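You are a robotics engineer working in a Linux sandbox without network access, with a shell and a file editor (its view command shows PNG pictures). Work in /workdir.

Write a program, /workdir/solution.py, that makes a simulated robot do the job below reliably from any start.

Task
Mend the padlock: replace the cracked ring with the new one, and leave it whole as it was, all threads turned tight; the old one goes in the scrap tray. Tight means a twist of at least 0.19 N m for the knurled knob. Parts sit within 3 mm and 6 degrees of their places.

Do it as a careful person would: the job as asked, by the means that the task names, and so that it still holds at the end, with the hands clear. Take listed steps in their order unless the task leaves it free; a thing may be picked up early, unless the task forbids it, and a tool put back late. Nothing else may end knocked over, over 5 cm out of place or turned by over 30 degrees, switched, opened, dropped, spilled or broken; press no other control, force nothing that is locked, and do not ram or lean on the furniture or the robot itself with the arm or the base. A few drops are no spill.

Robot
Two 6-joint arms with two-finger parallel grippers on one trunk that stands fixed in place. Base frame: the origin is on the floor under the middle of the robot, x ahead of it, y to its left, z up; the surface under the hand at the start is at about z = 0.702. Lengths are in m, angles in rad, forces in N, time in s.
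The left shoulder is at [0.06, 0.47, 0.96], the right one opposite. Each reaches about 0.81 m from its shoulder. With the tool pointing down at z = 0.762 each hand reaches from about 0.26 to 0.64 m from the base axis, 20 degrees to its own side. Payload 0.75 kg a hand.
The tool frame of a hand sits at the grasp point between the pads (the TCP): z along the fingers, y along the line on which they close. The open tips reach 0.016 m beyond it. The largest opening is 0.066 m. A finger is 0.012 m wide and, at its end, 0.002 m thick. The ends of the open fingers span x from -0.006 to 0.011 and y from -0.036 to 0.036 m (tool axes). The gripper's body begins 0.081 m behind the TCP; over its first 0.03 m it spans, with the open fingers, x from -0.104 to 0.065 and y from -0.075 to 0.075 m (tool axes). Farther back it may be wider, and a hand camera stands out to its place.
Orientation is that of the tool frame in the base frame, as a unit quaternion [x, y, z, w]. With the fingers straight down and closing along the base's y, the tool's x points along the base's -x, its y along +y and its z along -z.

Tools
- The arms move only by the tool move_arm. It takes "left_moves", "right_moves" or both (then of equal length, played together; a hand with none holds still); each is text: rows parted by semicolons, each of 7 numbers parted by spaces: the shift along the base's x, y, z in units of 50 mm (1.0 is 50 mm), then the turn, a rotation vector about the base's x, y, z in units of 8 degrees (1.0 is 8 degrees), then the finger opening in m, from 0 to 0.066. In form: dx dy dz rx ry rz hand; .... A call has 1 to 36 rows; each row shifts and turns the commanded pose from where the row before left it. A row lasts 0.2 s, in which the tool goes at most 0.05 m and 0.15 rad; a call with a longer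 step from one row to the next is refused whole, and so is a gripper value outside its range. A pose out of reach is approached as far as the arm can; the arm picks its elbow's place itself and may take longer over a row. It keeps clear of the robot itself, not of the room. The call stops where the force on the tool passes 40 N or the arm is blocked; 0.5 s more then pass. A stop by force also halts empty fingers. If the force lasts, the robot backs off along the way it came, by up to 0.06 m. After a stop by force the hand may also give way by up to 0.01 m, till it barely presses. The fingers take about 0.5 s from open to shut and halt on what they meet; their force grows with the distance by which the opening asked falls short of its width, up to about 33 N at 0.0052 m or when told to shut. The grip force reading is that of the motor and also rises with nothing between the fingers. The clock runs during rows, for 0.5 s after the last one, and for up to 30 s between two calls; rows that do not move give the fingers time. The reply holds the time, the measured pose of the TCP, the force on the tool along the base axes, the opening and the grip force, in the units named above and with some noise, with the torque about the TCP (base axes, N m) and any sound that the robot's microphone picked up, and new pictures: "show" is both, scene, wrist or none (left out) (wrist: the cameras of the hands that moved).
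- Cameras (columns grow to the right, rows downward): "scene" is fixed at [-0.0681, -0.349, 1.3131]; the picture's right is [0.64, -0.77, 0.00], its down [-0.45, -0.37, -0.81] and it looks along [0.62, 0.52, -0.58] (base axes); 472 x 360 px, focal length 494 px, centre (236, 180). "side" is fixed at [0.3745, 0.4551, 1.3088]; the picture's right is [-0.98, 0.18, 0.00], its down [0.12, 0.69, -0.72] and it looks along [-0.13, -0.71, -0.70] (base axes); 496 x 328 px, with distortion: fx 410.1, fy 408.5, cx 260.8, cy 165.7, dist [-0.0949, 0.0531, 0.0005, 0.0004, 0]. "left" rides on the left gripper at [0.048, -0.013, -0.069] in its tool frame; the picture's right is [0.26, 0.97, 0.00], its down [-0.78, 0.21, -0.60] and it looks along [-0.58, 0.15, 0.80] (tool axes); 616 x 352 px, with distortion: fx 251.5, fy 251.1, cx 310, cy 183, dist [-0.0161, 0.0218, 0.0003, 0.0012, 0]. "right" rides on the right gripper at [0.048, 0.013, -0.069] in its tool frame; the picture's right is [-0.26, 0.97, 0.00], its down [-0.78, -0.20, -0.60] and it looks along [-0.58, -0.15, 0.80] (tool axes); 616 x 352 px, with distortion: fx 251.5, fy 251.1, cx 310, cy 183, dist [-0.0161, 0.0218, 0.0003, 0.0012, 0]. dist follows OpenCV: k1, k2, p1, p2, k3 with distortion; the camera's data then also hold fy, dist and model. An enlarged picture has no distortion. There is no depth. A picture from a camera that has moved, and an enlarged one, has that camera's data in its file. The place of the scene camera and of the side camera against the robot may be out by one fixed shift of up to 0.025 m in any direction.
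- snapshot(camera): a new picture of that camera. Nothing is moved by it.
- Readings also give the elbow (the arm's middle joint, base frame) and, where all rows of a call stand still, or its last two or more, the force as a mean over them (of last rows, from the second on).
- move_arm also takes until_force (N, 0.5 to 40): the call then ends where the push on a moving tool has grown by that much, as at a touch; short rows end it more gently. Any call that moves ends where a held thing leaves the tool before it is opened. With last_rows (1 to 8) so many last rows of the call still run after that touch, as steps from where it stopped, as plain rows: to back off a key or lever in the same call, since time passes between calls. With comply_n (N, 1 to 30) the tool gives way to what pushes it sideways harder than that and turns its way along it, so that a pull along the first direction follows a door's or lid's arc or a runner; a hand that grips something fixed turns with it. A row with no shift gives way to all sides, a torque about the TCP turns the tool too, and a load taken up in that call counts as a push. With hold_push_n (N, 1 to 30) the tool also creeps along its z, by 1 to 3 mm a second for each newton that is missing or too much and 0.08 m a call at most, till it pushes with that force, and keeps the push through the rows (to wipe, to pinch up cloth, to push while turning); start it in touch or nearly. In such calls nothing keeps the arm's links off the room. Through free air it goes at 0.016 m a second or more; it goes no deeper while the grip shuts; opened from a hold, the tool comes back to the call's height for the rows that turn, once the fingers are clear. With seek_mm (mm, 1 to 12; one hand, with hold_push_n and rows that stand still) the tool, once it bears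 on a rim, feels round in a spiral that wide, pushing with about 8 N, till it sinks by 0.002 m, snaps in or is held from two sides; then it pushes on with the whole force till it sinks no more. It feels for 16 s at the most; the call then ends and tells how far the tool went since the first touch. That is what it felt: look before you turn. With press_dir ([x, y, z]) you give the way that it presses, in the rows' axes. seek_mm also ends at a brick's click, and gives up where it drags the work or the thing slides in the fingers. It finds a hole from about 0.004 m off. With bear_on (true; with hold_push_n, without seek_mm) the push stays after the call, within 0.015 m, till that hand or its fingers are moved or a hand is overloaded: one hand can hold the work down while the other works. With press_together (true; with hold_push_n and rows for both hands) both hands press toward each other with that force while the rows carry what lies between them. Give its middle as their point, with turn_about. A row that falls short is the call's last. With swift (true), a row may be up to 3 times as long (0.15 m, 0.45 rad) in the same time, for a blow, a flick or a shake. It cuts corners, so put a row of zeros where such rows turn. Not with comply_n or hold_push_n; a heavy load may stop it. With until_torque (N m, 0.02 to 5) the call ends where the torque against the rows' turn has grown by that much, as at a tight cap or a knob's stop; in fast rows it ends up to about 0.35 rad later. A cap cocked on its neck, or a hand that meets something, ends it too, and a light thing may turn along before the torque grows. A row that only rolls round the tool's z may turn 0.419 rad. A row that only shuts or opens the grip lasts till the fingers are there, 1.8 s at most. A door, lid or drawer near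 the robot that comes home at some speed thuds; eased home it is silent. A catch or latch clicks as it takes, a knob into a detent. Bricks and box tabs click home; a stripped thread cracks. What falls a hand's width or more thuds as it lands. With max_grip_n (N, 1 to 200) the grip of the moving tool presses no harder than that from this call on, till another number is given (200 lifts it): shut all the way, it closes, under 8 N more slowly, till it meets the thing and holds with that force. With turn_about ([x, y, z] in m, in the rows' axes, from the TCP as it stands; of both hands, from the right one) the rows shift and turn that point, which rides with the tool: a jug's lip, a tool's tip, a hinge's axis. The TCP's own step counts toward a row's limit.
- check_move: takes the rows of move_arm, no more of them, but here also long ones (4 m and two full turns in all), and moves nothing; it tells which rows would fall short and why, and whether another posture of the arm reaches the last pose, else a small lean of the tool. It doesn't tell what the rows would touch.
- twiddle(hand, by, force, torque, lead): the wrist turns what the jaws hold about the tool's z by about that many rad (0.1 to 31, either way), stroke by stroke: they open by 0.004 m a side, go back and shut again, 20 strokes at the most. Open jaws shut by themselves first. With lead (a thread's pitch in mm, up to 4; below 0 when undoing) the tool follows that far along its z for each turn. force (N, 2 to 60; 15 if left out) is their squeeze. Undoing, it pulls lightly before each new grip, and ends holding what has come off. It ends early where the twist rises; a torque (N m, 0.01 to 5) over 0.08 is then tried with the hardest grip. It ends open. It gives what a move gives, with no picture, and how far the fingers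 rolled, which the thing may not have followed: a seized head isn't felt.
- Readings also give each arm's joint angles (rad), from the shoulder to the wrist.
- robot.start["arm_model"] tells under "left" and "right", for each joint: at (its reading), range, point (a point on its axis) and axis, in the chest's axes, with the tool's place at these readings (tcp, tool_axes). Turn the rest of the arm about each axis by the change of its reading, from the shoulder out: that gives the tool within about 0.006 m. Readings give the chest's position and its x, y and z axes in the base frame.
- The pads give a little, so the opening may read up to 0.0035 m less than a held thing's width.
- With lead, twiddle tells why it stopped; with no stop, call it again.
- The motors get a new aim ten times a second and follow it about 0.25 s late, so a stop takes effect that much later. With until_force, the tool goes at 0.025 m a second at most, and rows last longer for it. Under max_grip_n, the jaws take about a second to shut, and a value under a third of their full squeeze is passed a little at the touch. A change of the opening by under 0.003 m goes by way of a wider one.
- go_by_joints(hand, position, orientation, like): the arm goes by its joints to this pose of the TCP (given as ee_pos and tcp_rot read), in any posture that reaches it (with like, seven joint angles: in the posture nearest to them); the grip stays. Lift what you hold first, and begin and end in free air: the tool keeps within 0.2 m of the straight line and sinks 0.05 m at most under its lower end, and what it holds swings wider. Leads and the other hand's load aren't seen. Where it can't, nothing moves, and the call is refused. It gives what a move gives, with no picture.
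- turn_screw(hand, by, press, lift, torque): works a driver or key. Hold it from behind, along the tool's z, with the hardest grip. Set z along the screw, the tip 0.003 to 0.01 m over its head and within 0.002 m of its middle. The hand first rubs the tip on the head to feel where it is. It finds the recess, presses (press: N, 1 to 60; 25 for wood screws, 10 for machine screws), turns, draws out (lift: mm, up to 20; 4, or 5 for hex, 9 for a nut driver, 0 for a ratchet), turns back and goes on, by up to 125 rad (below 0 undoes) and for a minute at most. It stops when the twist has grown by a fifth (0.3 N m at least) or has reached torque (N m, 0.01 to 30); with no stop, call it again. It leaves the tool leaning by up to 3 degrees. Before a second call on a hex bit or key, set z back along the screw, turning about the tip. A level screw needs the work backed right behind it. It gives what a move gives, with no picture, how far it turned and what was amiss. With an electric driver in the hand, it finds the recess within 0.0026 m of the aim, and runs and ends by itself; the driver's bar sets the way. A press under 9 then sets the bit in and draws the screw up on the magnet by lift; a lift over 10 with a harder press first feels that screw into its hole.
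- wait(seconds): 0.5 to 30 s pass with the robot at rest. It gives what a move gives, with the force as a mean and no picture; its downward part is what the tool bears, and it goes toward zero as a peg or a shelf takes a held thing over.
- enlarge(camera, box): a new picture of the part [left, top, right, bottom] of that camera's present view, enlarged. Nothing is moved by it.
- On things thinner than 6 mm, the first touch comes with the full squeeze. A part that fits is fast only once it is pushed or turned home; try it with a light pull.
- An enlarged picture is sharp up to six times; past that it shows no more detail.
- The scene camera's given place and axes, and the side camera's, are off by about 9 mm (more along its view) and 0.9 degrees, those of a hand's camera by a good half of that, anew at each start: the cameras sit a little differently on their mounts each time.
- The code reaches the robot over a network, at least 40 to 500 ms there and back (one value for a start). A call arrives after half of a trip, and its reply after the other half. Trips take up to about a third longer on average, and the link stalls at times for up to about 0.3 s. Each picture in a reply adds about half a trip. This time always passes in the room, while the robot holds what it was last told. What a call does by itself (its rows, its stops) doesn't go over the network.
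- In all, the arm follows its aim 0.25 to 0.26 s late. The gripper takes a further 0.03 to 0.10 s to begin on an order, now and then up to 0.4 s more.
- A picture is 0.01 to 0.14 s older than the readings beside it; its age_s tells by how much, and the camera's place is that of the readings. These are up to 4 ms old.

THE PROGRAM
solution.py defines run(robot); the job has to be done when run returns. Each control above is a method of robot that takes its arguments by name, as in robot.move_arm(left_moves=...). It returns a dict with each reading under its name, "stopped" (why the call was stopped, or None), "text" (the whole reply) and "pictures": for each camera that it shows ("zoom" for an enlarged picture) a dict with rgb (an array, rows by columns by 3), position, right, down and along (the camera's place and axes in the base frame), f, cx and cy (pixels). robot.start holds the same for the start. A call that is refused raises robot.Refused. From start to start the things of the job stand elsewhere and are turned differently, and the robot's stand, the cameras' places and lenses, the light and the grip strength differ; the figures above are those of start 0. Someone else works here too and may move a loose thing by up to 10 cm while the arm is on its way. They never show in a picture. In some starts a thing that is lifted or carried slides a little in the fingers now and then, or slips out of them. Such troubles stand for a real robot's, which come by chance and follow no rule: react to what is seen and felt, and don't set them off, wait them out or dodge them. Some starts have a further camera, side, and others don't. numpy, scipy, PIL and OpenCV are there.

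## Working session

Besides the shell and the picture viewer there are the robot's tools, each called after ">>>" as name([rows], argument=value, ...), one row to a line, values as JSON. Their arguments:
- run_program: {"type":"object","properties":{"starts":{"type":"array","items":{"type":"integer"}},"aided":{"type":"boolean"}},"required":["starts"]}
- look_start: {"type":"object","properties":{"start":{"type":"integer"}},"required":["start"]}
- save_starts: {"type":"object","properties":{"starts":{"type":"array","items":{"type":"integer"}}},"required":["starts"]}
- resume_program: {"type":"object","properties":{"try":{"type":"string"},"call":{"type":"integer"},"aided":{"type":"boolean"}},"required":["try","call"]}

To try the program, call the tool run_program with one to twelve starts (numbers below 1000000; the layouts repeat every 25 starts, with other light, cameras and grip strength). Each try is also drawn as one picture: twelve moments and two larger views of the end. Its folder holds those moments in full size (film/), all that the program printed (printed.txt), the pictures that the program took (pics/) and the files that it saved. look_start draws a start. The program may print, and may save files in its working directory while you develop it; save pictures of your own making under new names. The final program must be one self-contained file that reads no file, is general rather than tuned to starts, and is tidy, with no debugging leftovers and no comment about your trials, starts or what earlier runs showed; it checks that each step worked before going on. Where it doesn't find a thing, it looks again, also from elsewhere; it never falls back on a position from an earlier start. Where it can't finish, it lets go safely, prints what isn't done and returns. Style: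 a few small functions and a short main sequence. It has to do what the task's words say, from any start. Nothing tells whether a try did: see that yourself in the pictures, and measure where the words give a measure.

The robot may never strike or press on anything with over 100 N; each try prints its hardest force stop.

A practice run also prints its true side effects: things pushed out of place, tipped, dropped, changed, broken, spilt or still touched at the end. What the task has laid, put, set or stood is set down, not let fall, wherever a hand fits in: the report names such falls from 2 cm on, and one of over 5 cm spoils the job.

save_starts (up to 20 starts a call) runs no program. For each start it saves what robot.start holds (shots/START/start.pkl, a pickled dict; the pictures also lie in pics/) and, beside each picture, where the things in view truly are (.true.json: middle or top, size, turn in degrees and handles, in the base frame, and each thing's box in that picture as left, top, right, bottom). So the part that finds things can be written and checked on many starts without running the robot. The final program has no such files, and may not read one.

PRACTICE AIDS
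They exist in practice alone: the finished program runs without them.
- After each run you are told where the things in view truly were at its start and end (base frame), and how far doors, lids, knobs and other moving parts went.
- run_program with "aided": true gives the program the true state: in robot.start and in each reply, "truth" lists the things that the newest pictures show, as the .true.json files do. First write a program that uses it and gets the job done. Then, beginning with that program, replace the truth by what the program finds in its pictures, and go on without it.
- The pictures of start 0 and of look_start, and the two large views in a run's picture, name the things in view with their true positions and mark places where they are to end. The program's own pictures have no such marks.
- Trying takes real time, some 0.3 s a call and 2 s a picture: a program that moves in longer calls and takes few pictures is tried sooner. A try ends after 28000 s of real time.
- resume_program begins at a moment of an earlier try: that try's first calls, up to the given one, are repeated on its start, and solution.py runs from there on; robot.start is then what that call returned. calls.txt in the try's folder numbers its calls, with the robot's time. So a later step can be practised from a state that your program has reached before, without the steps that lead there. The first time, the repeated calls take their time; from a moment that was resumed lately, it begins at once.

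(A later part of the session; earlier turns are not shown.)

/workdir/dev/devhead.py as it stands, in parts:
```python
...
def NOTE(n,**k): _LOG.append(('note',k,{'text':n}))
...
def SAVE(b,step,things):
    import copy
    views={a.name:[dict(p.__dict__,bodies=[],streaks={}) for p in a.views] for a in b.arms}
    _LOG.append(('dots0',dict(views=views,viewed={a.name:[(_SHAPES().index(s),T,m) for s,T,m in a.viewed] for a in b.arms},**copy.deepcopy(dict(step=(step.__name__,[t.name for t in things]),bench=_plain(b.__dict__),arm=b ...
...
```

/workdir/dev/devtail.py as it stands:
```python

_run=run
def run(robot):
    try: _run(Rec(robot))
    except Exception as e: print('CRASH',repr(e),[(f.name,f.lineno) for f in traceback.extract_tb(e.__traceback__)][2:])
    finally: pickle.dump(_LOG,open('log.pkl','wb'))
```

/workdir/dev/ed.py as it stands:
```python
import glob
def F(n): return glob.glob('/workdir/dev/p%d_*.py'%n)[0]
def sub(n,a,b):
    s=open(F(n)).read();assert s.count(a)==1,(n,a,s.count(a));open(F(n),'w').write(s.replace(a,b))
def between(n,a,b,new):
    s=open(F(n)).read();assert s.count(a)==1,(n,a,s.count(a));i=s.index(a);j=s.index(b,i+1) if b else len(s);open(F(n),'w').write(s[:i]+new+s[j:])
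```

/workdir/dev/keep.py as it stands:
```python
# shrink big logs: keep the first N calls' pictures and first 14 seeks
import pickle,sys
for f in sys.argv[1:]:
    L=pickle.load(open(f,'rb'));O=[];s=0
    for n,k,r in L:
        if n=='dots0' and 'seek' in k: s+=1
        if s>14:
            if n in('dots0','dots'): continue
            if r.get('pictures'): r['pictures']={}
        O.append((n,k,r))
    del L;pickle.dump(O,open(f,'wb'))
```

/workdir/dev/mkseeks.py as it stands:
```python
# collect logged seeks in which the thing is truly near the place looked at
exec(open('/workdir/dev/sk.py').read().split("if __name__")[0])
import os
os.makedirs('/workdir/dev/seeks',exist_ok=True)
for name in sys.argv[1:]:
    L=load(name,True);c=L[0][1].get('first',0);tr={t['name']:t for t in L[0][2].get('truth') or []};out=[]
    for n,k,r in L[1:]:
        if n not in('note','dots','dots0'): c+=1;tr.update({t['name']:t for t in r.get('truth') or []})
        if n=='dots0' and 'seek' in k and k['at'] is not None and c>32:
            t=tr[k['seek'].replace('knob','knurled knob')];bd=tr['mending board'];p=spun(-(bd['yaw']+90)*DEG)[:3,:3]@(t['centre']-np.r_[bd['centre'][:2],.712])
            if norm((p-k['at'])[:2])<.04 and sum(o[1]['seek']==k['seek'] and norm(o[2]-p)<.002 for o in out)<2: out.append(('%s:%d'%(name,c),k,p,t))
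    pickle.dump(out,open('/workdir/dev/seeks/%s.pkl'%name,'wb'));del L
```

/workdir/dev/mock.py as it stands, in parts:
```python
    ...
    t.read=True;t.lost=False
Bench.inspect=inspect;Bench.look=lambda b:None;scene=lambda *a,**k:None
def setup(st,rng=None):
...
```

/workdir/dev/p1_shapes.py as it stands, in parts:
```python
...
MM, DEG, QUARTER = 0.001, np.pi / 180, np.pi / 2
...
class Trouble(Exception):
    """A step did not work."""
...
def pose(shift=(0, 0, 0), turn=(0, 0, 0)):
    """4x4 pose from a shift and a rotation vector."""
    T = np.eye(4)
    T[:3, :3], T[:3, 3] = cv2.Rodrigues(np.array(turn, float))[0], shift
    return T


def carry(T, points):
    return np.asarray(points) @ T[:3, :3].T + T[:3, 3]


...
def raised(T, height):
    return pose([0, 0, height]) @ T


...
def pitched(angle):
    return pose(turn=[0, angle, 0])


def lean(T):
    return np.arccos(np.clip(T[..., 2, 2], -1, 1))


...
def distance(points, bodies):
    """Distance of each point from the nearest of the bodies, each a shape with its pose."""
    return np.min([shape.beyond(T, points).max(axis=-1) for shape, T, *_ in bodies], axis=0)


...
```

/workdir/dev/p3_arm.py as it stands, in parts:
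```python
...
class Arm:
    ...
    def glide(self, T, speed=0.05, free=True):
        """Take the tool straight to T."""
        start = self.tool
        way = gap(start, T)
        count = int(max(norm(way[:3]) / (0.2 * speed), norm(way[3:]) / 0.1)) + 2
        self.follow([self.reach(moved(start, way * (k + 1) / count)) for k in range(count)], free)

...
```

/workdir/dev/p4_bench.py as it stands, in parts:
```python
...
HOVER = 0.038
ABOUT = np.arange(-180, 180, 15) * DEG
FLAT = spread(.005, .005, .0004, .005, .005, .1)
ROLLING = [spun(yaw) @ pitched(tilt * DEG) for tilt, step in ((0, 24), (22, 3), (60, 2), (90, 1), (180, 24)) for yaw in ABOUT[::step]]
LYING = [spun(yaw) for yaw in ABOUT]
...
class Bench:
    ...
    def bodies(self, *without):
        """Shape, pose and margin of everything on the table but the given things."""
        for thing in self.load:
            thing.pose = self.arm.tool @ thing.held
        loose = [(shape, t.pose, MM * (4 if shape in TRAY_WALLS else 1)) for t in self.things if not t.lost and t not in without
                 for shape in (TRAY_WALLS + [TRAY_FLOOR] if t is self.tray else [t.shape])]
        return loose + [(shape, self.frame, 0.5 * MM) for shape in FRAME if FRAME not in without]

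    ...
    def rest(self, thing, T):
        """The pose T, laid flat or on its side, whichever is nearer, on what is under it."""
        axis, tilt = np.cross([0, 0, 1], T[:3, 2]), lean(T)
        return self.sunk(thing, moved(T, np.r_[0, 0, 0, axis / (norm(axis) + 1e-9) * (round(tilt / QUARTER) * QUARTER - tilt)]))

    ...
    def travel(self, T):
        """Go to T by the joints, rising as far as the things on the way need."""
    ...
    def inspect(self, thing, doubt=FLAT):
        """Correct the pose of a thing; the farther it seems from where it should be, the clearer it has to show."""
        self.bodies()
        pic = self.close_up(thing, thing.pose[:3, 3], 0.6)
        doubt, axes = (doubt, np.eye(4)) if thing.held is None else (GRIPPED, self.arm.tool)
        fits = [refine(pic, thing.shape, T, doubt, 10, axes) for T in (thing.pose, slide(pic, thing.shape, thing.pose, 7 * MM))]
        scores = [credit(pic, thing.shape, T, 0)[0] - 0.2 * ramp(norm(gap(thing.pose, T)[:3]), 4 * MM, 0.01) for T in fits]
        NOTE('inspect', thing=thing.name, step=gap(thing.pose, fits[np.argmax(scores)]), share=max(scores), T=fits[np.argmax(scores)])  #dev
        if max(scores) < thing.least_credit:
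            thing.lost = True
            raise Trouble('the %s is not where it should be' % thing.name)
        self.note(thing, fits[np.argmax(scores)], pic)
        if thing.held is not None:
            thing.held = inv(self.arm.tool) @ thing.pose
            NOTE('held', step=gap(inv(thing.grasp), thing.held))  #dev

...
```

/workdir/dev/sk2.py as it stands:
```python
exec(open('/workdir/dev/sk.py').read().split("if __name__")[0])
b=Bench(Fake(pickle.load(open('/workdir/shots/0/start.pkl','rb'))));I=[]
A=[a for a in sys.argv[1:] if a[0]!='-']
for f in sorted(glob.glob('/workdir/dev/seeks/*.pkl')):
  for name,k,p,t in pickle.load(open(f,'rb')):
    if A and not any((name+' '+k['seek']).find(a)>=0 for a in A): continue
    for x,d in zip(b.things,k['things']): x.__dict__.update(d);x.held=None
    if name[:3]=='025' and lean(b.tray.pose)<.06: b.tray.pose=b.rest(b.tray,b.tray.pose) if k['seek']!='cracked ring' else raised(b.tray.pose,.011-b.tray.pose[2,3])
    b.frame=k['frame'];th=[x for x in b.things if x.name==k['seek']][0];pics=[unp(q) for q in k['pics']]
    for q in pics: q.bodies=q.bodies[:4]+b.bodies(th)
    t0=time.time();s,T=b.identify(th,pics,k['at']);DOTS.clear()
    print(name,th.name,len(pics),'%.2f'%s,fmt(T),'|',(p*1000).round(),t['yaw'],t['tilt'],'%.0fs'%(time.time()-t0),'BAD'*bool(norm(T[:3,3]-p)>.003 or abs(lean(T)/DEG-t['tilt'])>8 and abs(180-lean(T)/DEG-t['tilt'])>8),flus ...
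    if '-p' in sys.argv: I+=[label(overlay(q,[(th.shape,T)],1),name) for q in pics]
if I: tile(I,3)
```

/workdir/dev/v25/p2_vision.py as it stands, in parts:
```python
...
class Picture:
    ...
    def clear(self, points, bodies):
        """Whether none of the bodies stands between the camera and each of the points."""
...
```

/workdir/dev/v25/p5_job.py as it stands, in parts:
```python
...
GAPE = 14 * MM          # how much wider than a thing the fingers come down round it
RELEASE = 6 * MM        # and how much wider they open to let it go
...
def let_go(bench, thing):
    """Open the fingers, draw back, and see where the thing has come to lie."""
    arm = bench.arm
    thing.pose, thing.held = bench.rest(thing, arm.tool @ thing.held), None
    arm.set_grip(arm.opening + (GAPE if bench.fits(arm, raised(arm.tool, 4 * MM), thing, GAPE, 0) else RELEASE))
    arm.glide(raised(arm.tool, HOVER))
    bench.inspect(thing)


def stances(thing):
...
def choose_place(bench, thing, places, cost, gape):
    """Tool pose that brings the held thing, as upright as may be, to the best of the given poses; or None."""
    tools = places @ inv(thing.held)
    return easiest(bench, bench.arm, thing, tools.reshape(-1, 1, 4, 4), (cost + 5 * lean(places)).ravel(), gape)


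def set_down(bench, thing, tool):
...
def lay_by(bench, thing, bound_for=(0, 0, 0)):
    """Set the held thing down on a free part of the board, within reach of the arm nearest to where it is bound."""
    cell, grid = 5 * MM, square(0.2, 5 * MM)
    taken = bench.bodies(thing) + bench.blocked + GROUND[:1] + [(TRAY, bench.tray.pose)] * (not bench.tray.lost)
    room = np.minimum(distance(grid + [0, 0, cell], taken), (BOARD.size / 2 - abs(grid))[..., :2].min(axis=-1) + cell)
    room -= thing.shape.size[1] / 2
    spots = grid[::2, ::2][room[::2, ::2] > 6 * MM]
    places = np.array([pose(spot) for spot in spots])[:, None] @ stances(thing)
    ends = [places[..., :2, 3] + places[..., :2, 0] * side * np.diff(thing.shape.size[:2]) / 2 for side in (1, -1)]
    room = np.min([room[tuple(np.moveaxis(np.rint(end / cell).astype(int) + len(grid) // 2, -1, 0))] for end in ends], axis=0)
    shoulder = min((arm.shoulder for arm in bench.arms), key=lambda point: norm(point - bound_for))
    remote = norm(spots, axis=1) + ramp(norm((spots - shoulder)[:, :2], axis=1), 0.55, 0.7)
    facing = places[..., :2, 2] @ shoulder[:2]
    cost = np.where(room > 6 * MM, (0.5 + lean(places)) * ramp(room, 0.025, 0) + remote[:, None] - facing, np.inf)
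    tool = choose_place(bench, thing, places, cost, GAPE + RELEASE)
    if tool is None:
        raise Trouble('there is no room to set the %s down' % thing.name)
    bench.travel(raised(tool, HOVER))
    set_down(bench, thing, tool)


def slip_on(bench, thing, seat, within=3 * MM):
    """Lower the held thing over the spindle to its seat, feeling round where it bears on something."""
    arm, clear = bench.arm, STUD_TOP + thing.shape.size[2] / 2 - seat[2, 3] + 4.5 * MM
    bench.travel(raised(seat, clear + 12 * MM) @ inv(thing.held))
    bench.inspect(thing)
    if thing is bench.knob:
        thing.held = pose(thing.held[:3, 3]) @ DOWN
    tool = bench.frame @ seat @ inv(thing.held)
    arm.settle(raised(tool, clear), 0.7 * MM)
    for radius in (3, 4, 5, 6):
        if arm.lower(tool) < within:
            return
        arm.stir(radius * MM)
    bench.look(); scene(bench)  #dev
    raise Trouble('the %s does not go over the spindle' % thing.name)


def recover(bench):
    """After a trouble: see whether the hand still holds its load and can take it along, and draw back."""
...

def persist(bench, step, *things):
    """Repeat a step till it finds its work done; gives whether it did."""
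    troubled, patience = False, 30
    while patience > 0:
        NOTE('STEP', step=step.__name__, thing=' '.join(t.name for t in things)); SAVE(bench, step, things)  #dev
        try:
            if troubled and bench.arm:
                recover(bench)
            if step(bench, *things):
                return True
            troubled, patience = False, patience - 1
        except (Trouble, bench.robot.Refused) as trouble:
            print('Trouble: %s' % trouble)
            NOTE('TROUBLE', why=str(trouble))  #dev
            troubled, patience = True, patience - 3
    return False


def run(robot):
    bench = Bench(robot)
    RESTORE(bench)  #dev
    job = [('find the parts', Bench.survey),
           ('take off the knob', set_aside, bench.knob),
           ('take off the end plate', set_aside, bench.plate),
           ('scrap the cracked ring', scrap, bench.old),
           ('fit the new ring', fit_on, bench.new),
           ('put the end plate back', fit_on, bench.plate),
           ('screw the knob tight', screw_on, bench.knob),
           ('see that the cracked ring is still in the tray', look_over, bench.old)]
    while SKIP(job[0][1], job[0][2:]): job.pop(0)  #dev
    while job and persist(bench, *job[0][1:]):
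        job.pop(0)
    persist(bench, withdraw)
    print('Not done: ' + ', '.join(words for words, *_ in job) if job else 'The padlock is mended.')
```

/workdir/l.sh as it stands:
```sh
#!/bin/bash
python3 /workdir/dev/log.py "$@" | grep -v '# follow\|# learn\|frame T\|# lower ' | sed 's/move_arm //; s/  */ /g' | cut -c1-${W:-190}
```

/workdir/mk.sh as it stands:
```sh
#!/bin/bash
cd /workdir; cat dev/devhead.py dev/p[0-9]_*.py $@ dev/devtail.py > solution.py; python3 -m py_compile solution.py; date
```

```bash
cd /workdir && export OMP_NUM_THREADS=1 OPENBLAS_NUM_THREADS=1; cat > /tmp/e.py <<'E'
exec(open('dev/ed.py').read())
sub(4,"((0, 24), (22, 3), (60, 2), (90, 1), (180, 24)) for yaw in ABOUT[::step]]","((0, 24), (22, 3), (60, 2), (90, 1), (120, 2), (158, 3), (180, 24))\n           for yaw in ABOUT[::step]]")
sub(5,"""    arm.glide(raised(arm.tool, HOVER))
    bench.inspect(thing)
""","""    arm.glide(raised(arm.tool, HOVER))
    if not thing.lost:
        bench.inspect(thing)
""")
sub(5,"""    raise Trouble('the %s does not go over""","""    thing.lost = True
    raise Trouble('the %s does not go over""")
between(5,"def persist(","def run(",'''def persist(bench, step, *things):
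    """Repeat a step till it finds its work done; gives whether it did. Troubles and searches wear the patience too."""
    troubled, patience = False, 50 + bench.seeks
    while patience > bench.seeks:
        NOTE('STEP', step=step.__name__, thing=' '.join(t.name for t in things)); SAVE(bench, step, things)  #dev
        try:
            if troubled and bench.arm:
                recover(bench)
            if step(bench, *things):
                return True
            troubled, patience = False, patience - 2
        except (Trouble, bench.robot.Refused) as trouble:
            print('Trouble: %s' % trouble)
            NOTE('TROUBLE', why=str(trouble))  #dev
            troubled, patience = True, patience - 3
    return False


''')
E
python3 /tmp/e.py; python3 dev/keep.py runs/026_start9/log.pkl; python3 dev/mkseeks.py 026.{23,18,2,5,9,11,13,14};  (python3 dev/sk2.py 026.2 026.5 026.9 > /tmp/a.txt &  python3 dev/sk2.py 026.1 > /tmp/b.txt; wait); cat /tmp/a.txt /tmp/b.txt; T="knob" ./l.sh 026.11 -t | grep -v 'settle' | awk '{k=$0; sub(/^[0-9]+/,"",k); if(k!=p) print; p=k}' | cut -c1-150 | awk '/step=screw_on/{f=1} f' | head -42
```

```text
026.2:139 knob 3 0.73 [-0.3 -0.5 87.7] yaw -2.3 tilt 1.1 | [-1.  0. 87.] 61.0 0 22s 
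026.2:174 knob 3 0.54 [-1.  20.1 86.9] yaw 178.5 tilt 23.1 | [-1. 19. 89.] 59.0 14 23s BAD
026.23:38 new ring 3 0.92 [98.  49.9  2.4] yaw -93.1 tilt 22.0 | [98. 50.  1.] -119.0 21 21s 
026.23:247 end plate 3 0.80 [-19.7 -78.9   4. ] yaw -2.0 tilt 0.0 | [-20. -79.   4.] -92.0 0 20s 
026.23:303 knob 3 0.62 [-109.7    2.3    3.5] yaw 85.0 tilt 90.0 | [-109.    2.    4.] 85.0 90 18s 
026.23:325 knob 3 0.65 [-97.5 -74.8   7.5] yaw 179.3 tilt 152.6 | [-98. -75.   6.] 6.0 153 19s 
026.5:134 knob 3 0.50 [-2.1 52.8 13.5] yaw 0.8 tilt 90.0 | [-2. 53. 14.] -180.0 90 17s 
026.5:213 new ring 3 0.91 [-25.7  94.2   6. ] yaw -3.5 tilt 180.0 | [-26.  94.   6.] 7.0 0 18s 
026.5:290 knob 3 0.59 [-113.4  123.5    3.5] yaw 133.1 tilt 90.0 | [-113.  123.    4.] -47.0 90 17s 
026.9:127 knob 3 0.63 [-4.2 52.9 11. ] yaw 178.1 tilt 0.0 | [-4. 52. 11.] 51.0 0 17s 
026.9:176 cracked ring 3 0.63 [-0.4  0.8 54. ] yaw 139.7 tilt 180.0 | [ 0. -1. 54.] -86.0 0 20s 
026.11:290 knob 3 0.24 [ 7.3 -0.8 84.1] yaw 89.3 tilt 81.5 | [ 7. 52. 11.] -97.0 180 20s BAD
026.11:316 knob 3 0.65 [ 7.3 51.8 11. ] yaw 138.2 tilt 180.0 | [ 7. 52. 11.] -97.0 180 24s 
026.11:338 knob 3 0.61 [ 9.6 50.5 11. ] yaw 176.1 tilt 180.0 | [10. 50. 11.] -97.0 180 23s 
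026.13:179 end plate 3 0.88 [58.2 86.6  4. ] yaw -62.6 tilt 0.0 | [58. 86.  4.] 27.0 180 20s 
026.13:230 new ring 3 0.75 [ -5.4 110.   17.7] yaw 131.8 tilt 90.0 | [ -6. 110.  18.] 132.0 90 18s 
026.14:161 cracked ring 3 0.62 [ 0.1 -0.4 54. ] yaw -141.3 tilt 180.0 | [ 1. -1. 54.] -89.0 0 18s 
026.18:63 new ring 3 0.92 [-37.6 106.6   6. ] yaw 43.1 tilt 0.0 | [-37. 106.   6.] 25.0 0 18s 
026.18:178 knob 3 0.66 [-113.7  -12.3    5.8] yaw 1.9 tilt 69.4 | [-113.  -13.    4.] -51.0 69 19s 
026.18:390 knob 3 0.75 [-94.5 -39.2   2. ] yaw 173.0 tilt 10.4 | [-95. -39.   2.] -47.0 6 19s 
268 # STEP step=screw_on thing=knob
270 T knob [0.486, 0.118, 0.723] -50.0/0
270 # inspect thing=knob step=[-0. 0.1 0.1][ 0. -0.1 0.4] share=0.5935 T=[11.1 68.4 11.4] yaw -178.8 tilt 0.1
270 # pick T=[11.1 68.4 11.4] yaw -178.8 tilt 0.1 tool=[11. 67.6 20.4] yaw 85.2 tilt 179.9
273 # closed miss=[-1.1 -0.3 1. ][-0. -0.1 -0.1] opening=0.0252
274 # lifted pull=2.4
275 T knob [0.488, 0.117, 0.759] -50.0/0
275 # inspect thing=knob step=[ 0.3 -0.2 0.6][-0. -0.5 -0.2] share=0.5829 T=[13.1 67.2 48.5] yaw -179.0 tilt 0.8
275 # held step=[-0.6 0.3 -1.5][-0.5 0.4 84.3]
279 # TROUBLE why=DROPPED knob at [ 8. 17. 112.]
279 # STEP step=screw_on thing=knob
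285 T knob [0.482, 0.102, 0.723] -97.0/180
290 # inspect thing=knob share=0.1985 T=[-0.7 23.3 70.2] yaw -1.4 tilt 175.2
292 T knob [0.482, 0.102, 0.723] -97.0/180
296 # match thing=steel score=0.3144 T=[ 94.2 -39.2 4. ] yaw 0.0 tilt 0.0
298 T knob [0.482, 0.102, 0.723] -97.0/180
303 # inspect thing=knob share=0.3626 T=[ 95.3 -68.7 6.4] yaw 5.5 tilt 84.9
303 # match thing=steel score=0.2718 T=[-13. 114.5 4. ] yaw 0.0 tilt 0.0
305 T knob [0.482, 0.102, 0.723] -97.0/180
309 # inspect thing=knob share=0.3523 T=[ -0.3 131.3 30.5] yaw -175.1 tilt 27.5
309 # match thing=steel score=0.2337 T=[11.6 44.9 4. ] yaw 0.0 tilt 0.0
311 T knob [0.482, 0.102, 0.723] -97.0/180
316 # inspect thing=knob share=0.6543 T=[ 7.3 51.7 11. ] yaw 3.5 tilt 180.0
318 T knob [0.482, 0.102, 0.723] -97.0/180
318 # inspect thing=knob step=[-0.1 1.2 0.6][ 0.1 -0. -0.2] share=0.6059 T=[ 7.2 52.9 11.6] yaw 3.3 tilt 179.9
318 # pick T=[ 7.2 52.9 11.6] yaw 3.3 tilt 179.9 tool=[ 4.6 57.8 22.8] yaw 117.3 tilt 150.1
324 # closed miss=[-0.8 1. -0.9][-0.1 -0.2 -0. ] opening=0.0259
328 # TROUBLE why=DROPPED knob at [ 8. 54. 59.]
328 # STEP step=screw_on thing=knob
334 T knob [0.485, 0.1, 0.723] -97.0/180
338 # inspect thing=knob share=0.6137 T=[ 9.6 50.5 11. ] yaw -2.9 tilt 180.0
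340 T knob [0.485, 0.1, 0.723] -97.0/180
340 # inspect thing=knob step=[-0.2 0.6 0.7][ 0.1 -0. -0.5] share=0.558 T=[ 9.4 51.1 11.7] yaw -3.5 tilt 179.9
340 # pick T=[ 9.4 51.1 11.7] yaw -3.5 tilt 179.9 tool=[ 7.5 56.3 22.9] yaw 110.5 tilt 150.1
344 # closed miss=[-0.1 -0. -0.4][-0.1 0.3 0.4] opening=0.026
345 # lifted pull=2.3
346 T knob [0.484, 0.1, 0.759] -97.0/180
346 # inspect thing=knob step=[-0.1 0.5 0.7][ 0.4 -0.2 -0.2] share=0.4635 T=[ 9. 51. 48.1] yaw -3.8 tilt 179.4
346 # held step=[0.3 0.1 3. ][133.6 -87.1 -36.2]
347 # set down T=[30. 70. 14.5] yaw -6.7 tilt 154.7 tool=[29.9 70. 26.6] yaw 105.0 tilt 175.0
352 # lowered miss=[-2.2 0.7 -3.2][0.3 0.6 0.2]
355 T knob [0.506, 0.122, 0.723] -102.0/180
```

```bash
cd /workdir && export OMP_NUM_THREADS=1 OPENBLAS_NUM_THREADS=1; ./l.sh 026.11 355 800 | grep 'pick\|set down\|TROU' | cut -c1-150 | head -24;  T="new" ./l.sh 026.9 -t -m | grep -v 'settle' | awk '{k=$0; sub(/^[0-9]+/,"",k); if(k!=p) print; p=k}' | cut -c1-190 | awk '/step=fit_on/{f=1} f' | head -32
```

```text
357 # pick T=[31.4 72.9 11.7] yaw -11.1 tilt 179.9 tool=[29.6 78.1 22.9] yaw 108.9 tilt 150.1
363 # set down T=[30. 70. 14.4] yaw -27.5 tilt 155.7 tool=[29.9 68.8 27.8] yaw 90.0 tilt 175.0
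373 # pick T=[30.8 72.4 11.6] yaw -31.7 tilt 179.9 tool=[28.7 77.6 22.8] yaw 112.2 tilt 150.0
381 # set down T=[30. 70. 14.4] yaw -51.7 tilt 155.9 tool=[30.1 68.7 27. ] yaw 90.0 tilt 175.0
391 # pick T=[31. 71.7 11.7] yaw -54.9 tilt 179.9 tool=[28.8 76.7 22.9] yaw 113.1 tilt 150.1
399 # set down T=[40. 70. 14.4] yaw -62.0 tilt 155.9 tool=[40. 69.9 27.5] yaw 105.0 tilt 175.0
409 # pick T=[40.1 73.4 11.8] yaw -65.3 tilt 179.9 tool=[37.3 78.1 23. ] yaw 120.7 tilt 150.1
415 # set down T=[30. 70. 14.5] yaw -96.5 tilt 155.3 tool=[30. 67.8 27.2] yaw 90.0 tilt 175.0
426 # pick T=[31.8 71.9 11.8] yaw -95.1 tilt 179.9 tool=[30. 77.1 23. ] yaw 108.9 tilt 150.1
434 # set down T=[30. 70. 14.4] yaw -101.3 tilt 155.7 tool=[30. 69.6 26.9] yaw 105.0 tilt 175.0
444 # pick T=[30.5 71.3 11.7] yaw -97.4 tilt 179.9 tool=[28.4 76.4 22.9] yaw 112.6 tilt 150.1
450 # set down T=[30. 70. 14.4] yaw -107.4 tilt 156.0 tool=[30.2 69.4 26.7] yaw 105.0 tilt 175.0
461 # pick T=[29.6 72.4 11.6] yaw -106.4 tilt 179.9 tool=[27.7 77.6 22.8] yaw 109.6 tilt 150.1
468 # set down T=[30. 70. 14.4] yaw -128.5 tilt 155.9 tool=[30. 68.8 26.4] yaw 90.0 tilt 175.0
479 # pick T=[32.1 73.7 11.6] yaw -127.0 tilt 179.9 tool=[30.5 79. 22.8] yaw 107.0 tilt 150.1
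485 # set down T=[30. 70. 14.5] yaw -131.5 tilt 155.6 tool=[30. 69.4 26.3] yaw 105.0 tilt 175.0
495 # pick T=[30.2 72.1 11.7] yaw -127.1 tilt 179.9 tool=[28. 77.1 22.9] yaw 112.8 tilt 150.1
501 # set down T=[30. 70. 14.4] yaw -137.2 tilt 155.9 tool=[30.2 69.5 26.1] yaw 105.0 tilt 175.0
511 # pick T=[30.3 74.4 11.7] yaw -134.2 tilt 179.9 tool=[28.8 79.7 23. ] yaw 105.8 tilt 150.1
517 # set down T=[30. 70. 14.4] yaw -137.7 tilt 155.9 tool=[30.2 69.9 25.7] yaw 105.0 tilt 175.0
527 # pick T=[32.3 71.3 11.8] yaw -135.2 tilt 179.9 tool=[29.8 76.2 23. ] yaw 116.8 tilt 150.1
535 # set down T=[30. 70. 14.4] yaw -148.6 tilt 156.3 tool=[30.1 69.9 25.6] yaw 105.0 tilt 175.0
545 # pick T=[32.5 72.4 11.7] yaw -147.5 tilt 179.9 tool=[30.5 77.6 22.9] yaw 110.4 tilt 150.1
552 # set down T=[30. 70. 14.4] yaw -154.1 tilt 156.0 tool=[30.1 69.7 25.9] yaw 105.0 tilt 175.0
198 # STEP step=fit_on thing=new ring
198 # seated miss=[-45.4 -83.7 48. ][ -0. 0. 163.1]
199 348.1 l [0.5213, 0.1815, 0.7677] F [3.2, -2.5, -1.4] M [0.06, -0.03, 0.04] g 0.0498 0.1 j3 1.09 j6 -0.87 
200 T new [0.521, 0.183, 0.718] 106.0/0
201 # inspect thing=new ring step=[ 1.1 -0. 0.9][-0.1 -0.1 0.4] share=0.9243 T=[47.3 83.2 6.9] yaw -162.8 tilt 0.2
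201 # letters score=0.8197 flip=0 turn=-2 seen=0.1778
201 # pick T=[47.3 83.2 6.9] yaw -164.8 tilt 0.2 tool=[47.4 79.7 19.9] yaw 93.2 tilt 179.8
202 349.9 l [0.5237, 0.1793, 0.7464] F [-3.6, 1.9, 0.8] M [0.02, 0.01, 0.08] g 0.0498 0.0 j3 1.06 j6 -0.90 
203 351.1 l [0.5249, 0.1803, 0.7321] F [-1.8, 0.4, 0.7] M [0.04, 0.01, -0.02] g 0.0498 0.1 j3 1.07 j6 -0.90 
204 352.0 l [0.5228, 0.1816, 0.7305] F [-3.8, 1.3, 1.3] M [0.02, -0.03, -0.01] g 0.0498 0.1 j3 1.07 j6 -0.90 
205 353.0 l [0.5227, 0.1816, 0.7304] F [-2.56, 1.59, 1.59] M [0.12, 0.04, 0.02] g 0.033 33.0 j3 1.07 j6 -0.90 
205 # closed miss=[ 0.9 -0.6 -0.1][-0.1 -0.2 0.1] opening=0.033
206 355.2 l [0.5217, 0.1824, 0.7666] F [-0.4, 0.5, -2.6] M [0.02, -0.03, 0.01] g 0.033 33.3 j3 1.07 j6 -0.90 
206 # lifted pull=2.6
207 T new [0.521, 0.183, 0.755] 106.0/0
208 # inspect thing=new ring step=[-0.1 0.6 0.9][0.9 0.2 0.2] share=0.9084 T=[45.4 84.4 44. ] yaw -164.6 tilt 1.1
208 # letters score=0.8866 flip=0 turn=1 seen=0.2466
208 # held step=[-0.1 -0. -0.8][ 0.6 0.7 76.8]
209 361.1 l [0.4856, 0.1163, 0.8256] F [0.9, -0.7, -0.4] M [0.02, -0.02, 0.01] g 0.0 23.1 j3 0.97 j6 1.61 stopped in row 24 (left hand): the held thing left the tool; the commanded pose is n
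209 # TROUBLE why=stopped in row 24 (left hand): the held thing left the tool; the commanded pose is now the measured one
209 # STEP step=fit_on thing=new ring
210 362.1 l [0.4863, 0.1167, 0.8254] F [0.82, -0.92, 0.24] M [0.01, 0.01, 0.05] g 0.006 0.1 j3 0.97 j6 1.61 
211 363.0 l [0.4858, 0.118, 0.8427] F [3.3, -3.2, -0.4] M [0.0, -0.04, 0.0] g 0.006 0.0 j3 0.97 j6 1.60 
212 364.1 l [0.4847, 0.1205, 0.8594] F [2.3, -3.0, -1.9] M [-0.02, -0.03, 0.0] g 0.006 0.0 j3 0.98 j6 1.59 
213 go_by_joints 364.9 l [0.4856, 0.1198, 0.8605] F [-1.3, -0.3, -1.0] M [-0.04, -0.04, 0.02] g 0.006 0.0 j3 0.98 j6 1.59 
214 366.2 l [0.4741, 0.1026, 0.8603] F [-2.9, 3.4, -0.4] M [-0.07, 0.03, -0.03] g 0.0657 0.0 j3 0.95 j6 1.65 
215 T new [0.758, 0.199, 0.72] 154.0/90
217 374.4 l [0.4876, 0.1101, 0.8617] F [-2.4, 1.4, 0.0] M [0.02, 0.01, 0.04] g 0.0657 0.0 j3 0.88 j6 -2.33 
218 375.8 l [0.4884, 0.1109, 0.861] F [-3.6, 3.2, -1.3] M [-0.01, -0.07, 0.05] g 0.0657 0.1 j3 0.87 j6 -2.64 
219 T new [0.758, 0.199, 0.72] 154.0/90
221 380.9 l [0.4807, 0.1277, 0.8603] F [2.7, -3.5, -0.1] M [0.03, 0.04, -0.04] g 0.0657 0.0 j3 1.20 j6 -0.63 
222 T new [0.758, 0.199, 0.72] 154.0/90Traceback (most recent call last):
  File "/workdir/dev/log.py", line 20, in <module>
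    if '-m' in sys.argv or extra or r['stopped']: print(c,n,r['time'],h[0],r[h+'_ee_pos'],'F',r.get(h+'_mean force',r[h+'_force']),'M',r[h+'_wrist_torque'],'g',r[h+'_opening'],r[h+'_grip_force'],'j3 %.2f j6 %.2f'%(r[h+'_joint angles'][3],r[h+'_joint angles'][6]),r['stopped'] or '',extra or '')
                                                  ~~~~~^^^^^^^^^^^^^^^^^^^^^^^^^^^^^^^^^^^^^^^^^^^^^^^^^^^^^^^^^^^^^^^^^^^^^^^^^^^^^^^^^^^^^^^^^^^^^^^^^^^^^^^^^^^^^^^^^^^^^^^^^^^^^^^^^^^^^^^^^^^^^^^^^^^^^^^^^^^^^^^^^^^^^^^^^^^^^^^^^^^^^^^^^^^^^^^^^^^^^^^^^^^^^^^^^^^^^^^^^^^^^^^^^^^^^^^^^^^^^^^
BrokenPipeError: [Errno 32] Broken pipe
```

```bash
cd /workdir && export OMP_NUM_THREADS=1 OPENBLAS_NUM_THREADS=1; cat > dev/mock3.py <<'E'
# things upside down at random places
exec(open('/workdir/dev/mock.py').read().split("if __name__")[0])
import io,contextlib
part=int(sys.argv[1]);seed=int(sys.argv[2]) if sys.argv[2:] else 0
for st in range(25):
    rng=np.random.default_rng(st+100*part+1000*seed);b=setup(st);t0=time.time()
    steps=((set_aside, b.knob), (set_aside, b.plate), (scrap, b.old),(fit_on, b.new), (fit_on, b.plate), (screw_on, b.knob))
    n=(3,5)[part]
    for s,t in steps[:n]: persist(b,s,t)
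    s,t=steps[n]
    while 1:
        T=b.rest(t,pose([rng.uniform(-.11,.1),rng.uniform(-.14,.14),.1],[0,0,rng.uniform(0,7)])@pitched(np.pi))
        if distance(carry(T,t.shape.points),b.bodies(t)).min()>.004 and T[2,3]<.025: break
    t.pose=T;NOTES.clear();b.warn.clear();o=io.StringIO()
    with contextlib.redirect_stdout(o): ok=persist(b,s,t)
    L=['%s(%d,%d)%d/%d'%(n[0],k['T'][0,3]*1000,k['T'][1,3]*1000,round(lean(k['T'])/DEG),180.5-lean(k['tool'])/DEG) for n,k in NOTES if n in('pick','set down')]
    print(st,t.name,'ok' if ok else 'FAIL',len(L),' '.join(L[:6]),b.warn or '',set(o.getvalue().split('\n'))-{''} or '','%.0fs'%(time.time()-t0),flush=True)
E
cat >> dev/mock.py <<'E'
E
sed -i 's/^Bench.inspect=inspect;/def _find(b,t): t.lost=False\nBench.find=_find;&/' dev/mock.py
(python3 dev/mock3.py 0 > /tmp/a.txt 2>&1 &  python3 dev/mock3.py 1 > /tmp/b.txt 2>&1; wait); cat /tmp/a.txt /tmp/b.txt | cut -c1-200
```

```text
Still running in the background as job /tmp/bash_jobs.1000/148c043a3c5a (pid 9259).
```

```bash
cat /tmp/a.txt /tmp/b.txt | cut -c1-170
```

```text
0 new ring ok 7 p(-106,87)180/25 s(40,-120)155/0 p(40,-119)180/50 s(40,-130)90/40 p(40,-129)90/20 s(40,-120)25/45   16s
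1 new ring ok 5 p(89,-52)180/40 s(-40,-80)155/15 p(-39,-79)180/45 s(-60,140)90/45 p(-59,139)90/35   16s
2 new ring ok 5 p(-70,-124)180/35 s(-39,-110)155/10 p(-39,-110)180/45 s(-50,80)90/45 p(-49,79)90/40   13s
3 new ring ok 5 p(-92,-73)180/50 s(-50,70)90/40 p(-49,69)90/46 s(49,100)5/40 p(50,99)0/0   17s
4 new ring ok 9 p(88,3)180/10 s(50,120)155/15 p(50,119)180/50 s(50,100)90/40 p(50,99)90/15 s(-40,-80)90/15   23s
5 new ring ok 5 p(99,42)180/0 s(-40,130)155/25 p(-39,129)180/50 s(-40,130)90/40 p(-39,129)90/46   20s
6 new ring ok 5 p(3,-43)180/50 s(-40,-90)90/40 p(-39,-89)90/35 s(-39,-80)15/45 p(-39,-80)0/20   20s
7 new ring ok 3 p(-62,-55)180/50 s(-50,100)90/40 p(-49,99)90/49   16s
8 new ring ok 5 p(-41,136)180/50 s(-40,80)90/40 p(-39,80)90/21 s(-50,80)90/10 p(-49,80)90/45   8s
9 new ring FAIL 0   {'Trouble: the new ring cannot be reached'} 119s
10 new ring FAIL 5 p(90,-81)180/25 s(-40,-80)155/0 p(-39,-80)180/50 s(-50,80)90/40 p(-49,79)90/46  {'Trouble: there is no room to set the new ring down'} 111s
11 new ring ok 5 p(-83,0)180/50 s(-40,60)90/40 p(-39,59)90/35 s(-60,20)10/45 p(-59,19)0/0   15s
12 new ring ok 3 p(-57,125)180/50 s(-50,100)90/40 p(-49,99)90/40   12s
13 new ring ok 5 p(71,99)180/50 s(30,130)90/40 p(30,129)90/32 s(40,120)15/45 p(40,119)0/0   14s
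14 new ring ok 5 p(70,39)180/45 s(-50,100)90/45 p(-49,99)90/40 s(-50,100)5/45 p(-49,99)0/0   11s
15 new ring ok 5 p(-100,20)180/25 s(-50,100)155/0 p(-49,99)180/50 s(-50,100)90/40 p(-49,99)90/40   15s
16 new ring ok 3 p(-36,34)180/50 s(-50,130)90/40 p(-49,129)90/45   17s
17 new ring FAIL 50 p(67,-94)180/40 s(-40,-80)155/15 p(-39,-80)180/40 s(-40,-80)155/15 p(-39,-80)180/40 s(-40,-80)155/15   62s
18 new ring FAIL 50 p(-92,131)180/45 s(20,110)90/45 p(20,110)90/35 s(19,110)90/35 p(20,110)90/35 s(20,110)90/35   43s
19 new ring ok 5 p(-97,-53)180/50 s(-50,100)90/40 p(-49,99)90/40 s(-50,100)5/45 p(-49,99)0/0   9s
20 new ring ok 5 p(-51,-10)180/50 s(30,130)90/40 p(30,129)90/42 s(40,120)10/45 p(40,119)0/5   12s
21 new ring ok 3 p(-91,36)180/50 s(-50,100)90/40 p(-49,99)90/45   8s
22 new ring ok 7 p(-33,-84)180/30 s(50,110)155/5 p(50,109)180/50 s(50,110)90/40 p(50,109)90/23 s(50,110)25/45   12s
23 new ring ok 3 p(35,39)180/45 s(-40,-80)90/45 p(-39,-80)90/48   10s
24 new ring ok 3 p(-40,-26)180/50 s(-50,100)90/40 p(-49,99)90/48   10s
0 knob ok 5 p(65,27)180/45 s(-50,-80)90/45 p(-50,-80)90/45 s(0,-80)0/45 p(0,-79)0/0 {'hit -2 travel'}  24s
1 knob ok 5 p(88,-39)180/45 s(-50,-80)90/45 p(-49,-79)90/30 s(-20,90)15/45 p(-19,89)0/0   24s
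2 knob ok 5 p(-47,51)180/45 s(-40,130)90/45 p(-39,129)90/45 s(-10,80)0/45 p(-9,79)0/0   18s
3 knob ok 5 p(70,100)180/50 s(-40,130)90/40 p(-39,129)90/45 s(-10,80)0/45 p(-9,79)0/0   16s
4 knob ok 5 p(66,53)180/45 s(-39,130)90/45 p(-39,129)90/45 s(0,80)0/45 p(0,79)0/0   13s
5 knob ok 5 p(24,137)180/50 s(-40,130)90/40 p(-39,129)90/45 s(-10,80)0/45 p(-9,79)0/0   16s
6 knob FAIL 0   {'Trouble: the knob cannot be reached'} 11s
7 knob ok 5 p(-22,137)180/50 s(-40,130)90/40 p(-39,129)90/45 s(-10,80)0/45 p(-9,79)0/0   21s
8 knob ok 5 p(69,37)180/50 s(-50,80)90/40 p(-49,79)90/45 s(-50,-130)0/45 p(-49,-129)0/0 {'hit -2 travel'}  20s
9 knob ok 5 p(4,95)180/50 s(-50,130)90/40 p(-49,129)90/45 s(0,80)0/45 p(0,79)0/0   13s
10 knob ok 7 p(85,3)180/0 s(0,110)155/25 p(0,109)180/50 s(-39,80)90/40 p(-39,79)90/45 s(-10,80)0/45   49s
11 knob ok 9 p(-77,-92)180/45 s(-50,-80)90/45 p(-49,-80)90/16 s(30,70)90/10 p(30,69)90/6 s(60,140)90/0   20s
12 knob ok 5 p(-85,96)180/50 s(-40,130)90/40 p(-39,129)90/45 s(-10,79)0/45 p(-9,79)0/0   16s
13 knob ok 5 p(-95,-97)180/45 s(-50,110)90/45 p(-49,109)90/46 s(0,80)0/45 p(0,79)0/0   15s
14 knob ok 5 p(-87,-95)180/50 s(-40,130)90/40 p(-39,129)90/45 s(-10,80)0/45 p(-9,79)0/0   20s
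15 knob ok 7 p(62,-139)180/25 s(-60,-110)155/0 p(-59,-109)180/50 s(-40,130)90/40 p(-39,129)90/45 s(-9,80)0/45   26s
16 knob ok 5 p(-73,105)180/50 s(-50,130)90/40 p(-49,129)90/45 s(0,80)0/45 p(0,79)0/0   15s
17 knob ok 7 p(73,-95)180/20 s(-20,90)155/5 p(-19,89)180/50 s(-40,130)90/40 p(-39,129)90/45 s(-10,80)0/45   21s
18 knob ok 5 p(85,122)180/45 s(-50,90)90/45 p(-49,89)90/45 s(-60,-20)0/45 p(-59,-19)0/0   23s
19 knob ok 5 p(90,64)180/45 s(-50,80)90/45 p(-49,79)90/45 s(-20,80)0/45 p(-19,79)0/0   21s
20 knob ok 7 p(69,-124)180/30 s(-50,80)165/45 p(-49,80)180/50 s(-50,90)90/40 p(-49,89)90/45 s(-20,80)0/45   20s
21 knob ok 5 p(-103,78)180/45 s(-50,130)90/45 p(-49,129)90/45 s(-20,80)0/45 p(-19,79)0/0   16s
22 knob ok 5 p(63,-90)180/50 s(-50,-80)90/40 p(-49,-79)90/35 s(-20,90)10/45 p(-19,89)0/0   15s
23 knob ok 5 p(33,-124)180/50 s(-50,-80)90/40 p(-49,-79)90/45 s(20,79)0/45 p(20,79)0/0   18s
24 knob ok 5 p(54,80)180/45 s(-40,130)90/45 p(-39,129)90/45 s(-10,80)0/45 p(-9,79)0/0   17s
```

```bash
cd /workdir && export OMP_NUM_THREADS=1 OPENBLAS_NUM_THREADS=1; cat > /tmp/e.py <<'E'
exec(open('dev/ed.py').read())
sub(5,"""    tool = choose_place(bench, thing, places, cost, GAPE + RELEASE)
    if tool is None:
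        raise Trouble('there is no room to set the %s down' % thing.name)
    bench.travel(raised(tool, HOVER))
    set_down(bench, thing, tool)
""","""    for gape in GAPE + RELEASE, RELEASE:
        tool = choose_place(bench, thing, places, cost, gape)
        if tool is not None:
            if lean(tool @ thing.held) > 1:
                bench.blocked.append((thing.shape, tool @ thing.held))
            bench.travel(raised(tool, HOVER))
            return set_down(bench, thing, tool)
    bench.blocked.clear()
    raise Trouble('there is no room to set the %s down' % thing.name)
""")
sub(5,'''within reach of the arm nearest to where it is bound."""''','''within reach of the arm nearest to where it is bound.

    A place where it could not be turned upright is not used again."""''')
E
python3 /tmp/e.py; sed -i 's/^for st in range(25):/for st in [int(a) for a in sys.argv[3:]] or range(25):/; s/^    print(st,t.name,/    print(st,t.name,(T[:2,3]*1000).round(),/' dev/mock3.py
(python3 dev/mock3.py 0 0 10 17 18 4 22 > /tmp/a.txt 2>&1 &  python3 dev/mock3.py 1 0 6 11 0 1 20 > /tmp/b.txt 2>&1; wait); cat /tmp/a.txt /tmp/b.txt | cut -c1-200
```

```text
10 new ring [ 91. -82.] ok 7 p(90,-81)180/25 s(-40,-80)155/0 p(-39,-80)180/50 s(-50,80)90/40 p(-49,79)90/46 s(20,-80)5/40   15s
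17 new ring [ 67. -95.] ok 9 p(67,-94)180/40 s(-40,-80)155/15 p(-39,-80)180/40 s(30,-80)155/15 p(30,-80)180/40 s(50,100)155/15   13s
18 new ring [-93. 132.] ok 5 p(-92,131)180/45 s(20,110)90/45 p(20,110)90/35 s(-50,140)90/35 p(-49,140)90/45   6s
4 new ring [88.  3.] ok 7 p(88,3)180/10 s(50,120)155/15 p(50,119)180/50 s(-50,70)90/40 p(-49,69)90/46 s(50,70)5/40   18s
22 new ring [-33. -84.] ok 5 p(-33,-84)180/30 s(50,110)155/5 p(50,109)180/50 s(-50,70)90/40 p(-49,69)90/40   8s
6 knob [  96. -129.] FAIL 0   {'Trouble: the knob cannot be reached'} 8s
11 knob [-78. -93.] ok 9 p(-77,-92)180/45 s(-50,-80)90/45 p(-49,-80)90/16 s(30,70)90/10 p(30,69)90/6 s(60,140)90/0   15s
0 knob [65. 27.] ok 5 p(65,27)180/45 s(-50,-80)90/45 p(-50,-80)90/45 s(10,-80)0/45 p(10,-79)0/0 {'hit -2 travel'}  15s
1 knob [ 88. -39.] ok 5 p(88,-39)180/45 s(-50,-80)90/45 p(-49,-79)90/30 s(-20,90)15/45 p(-19,89)0/0   20s
20 knob [  69. -124.] ok 7 p(69,-124)180/30 s(-50,80)165/45 p(-49,80)180/50 s(-10,130)90/40 p(-9,129)90/45 s(19,80)0/45   13s
```

```bash
cd /workdir && ./mk.sh && rm -rf runs/025_start{11,18,9,12,2}/pics runs/026_start9/pics
```

```text
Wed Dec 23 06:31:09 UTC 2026
```

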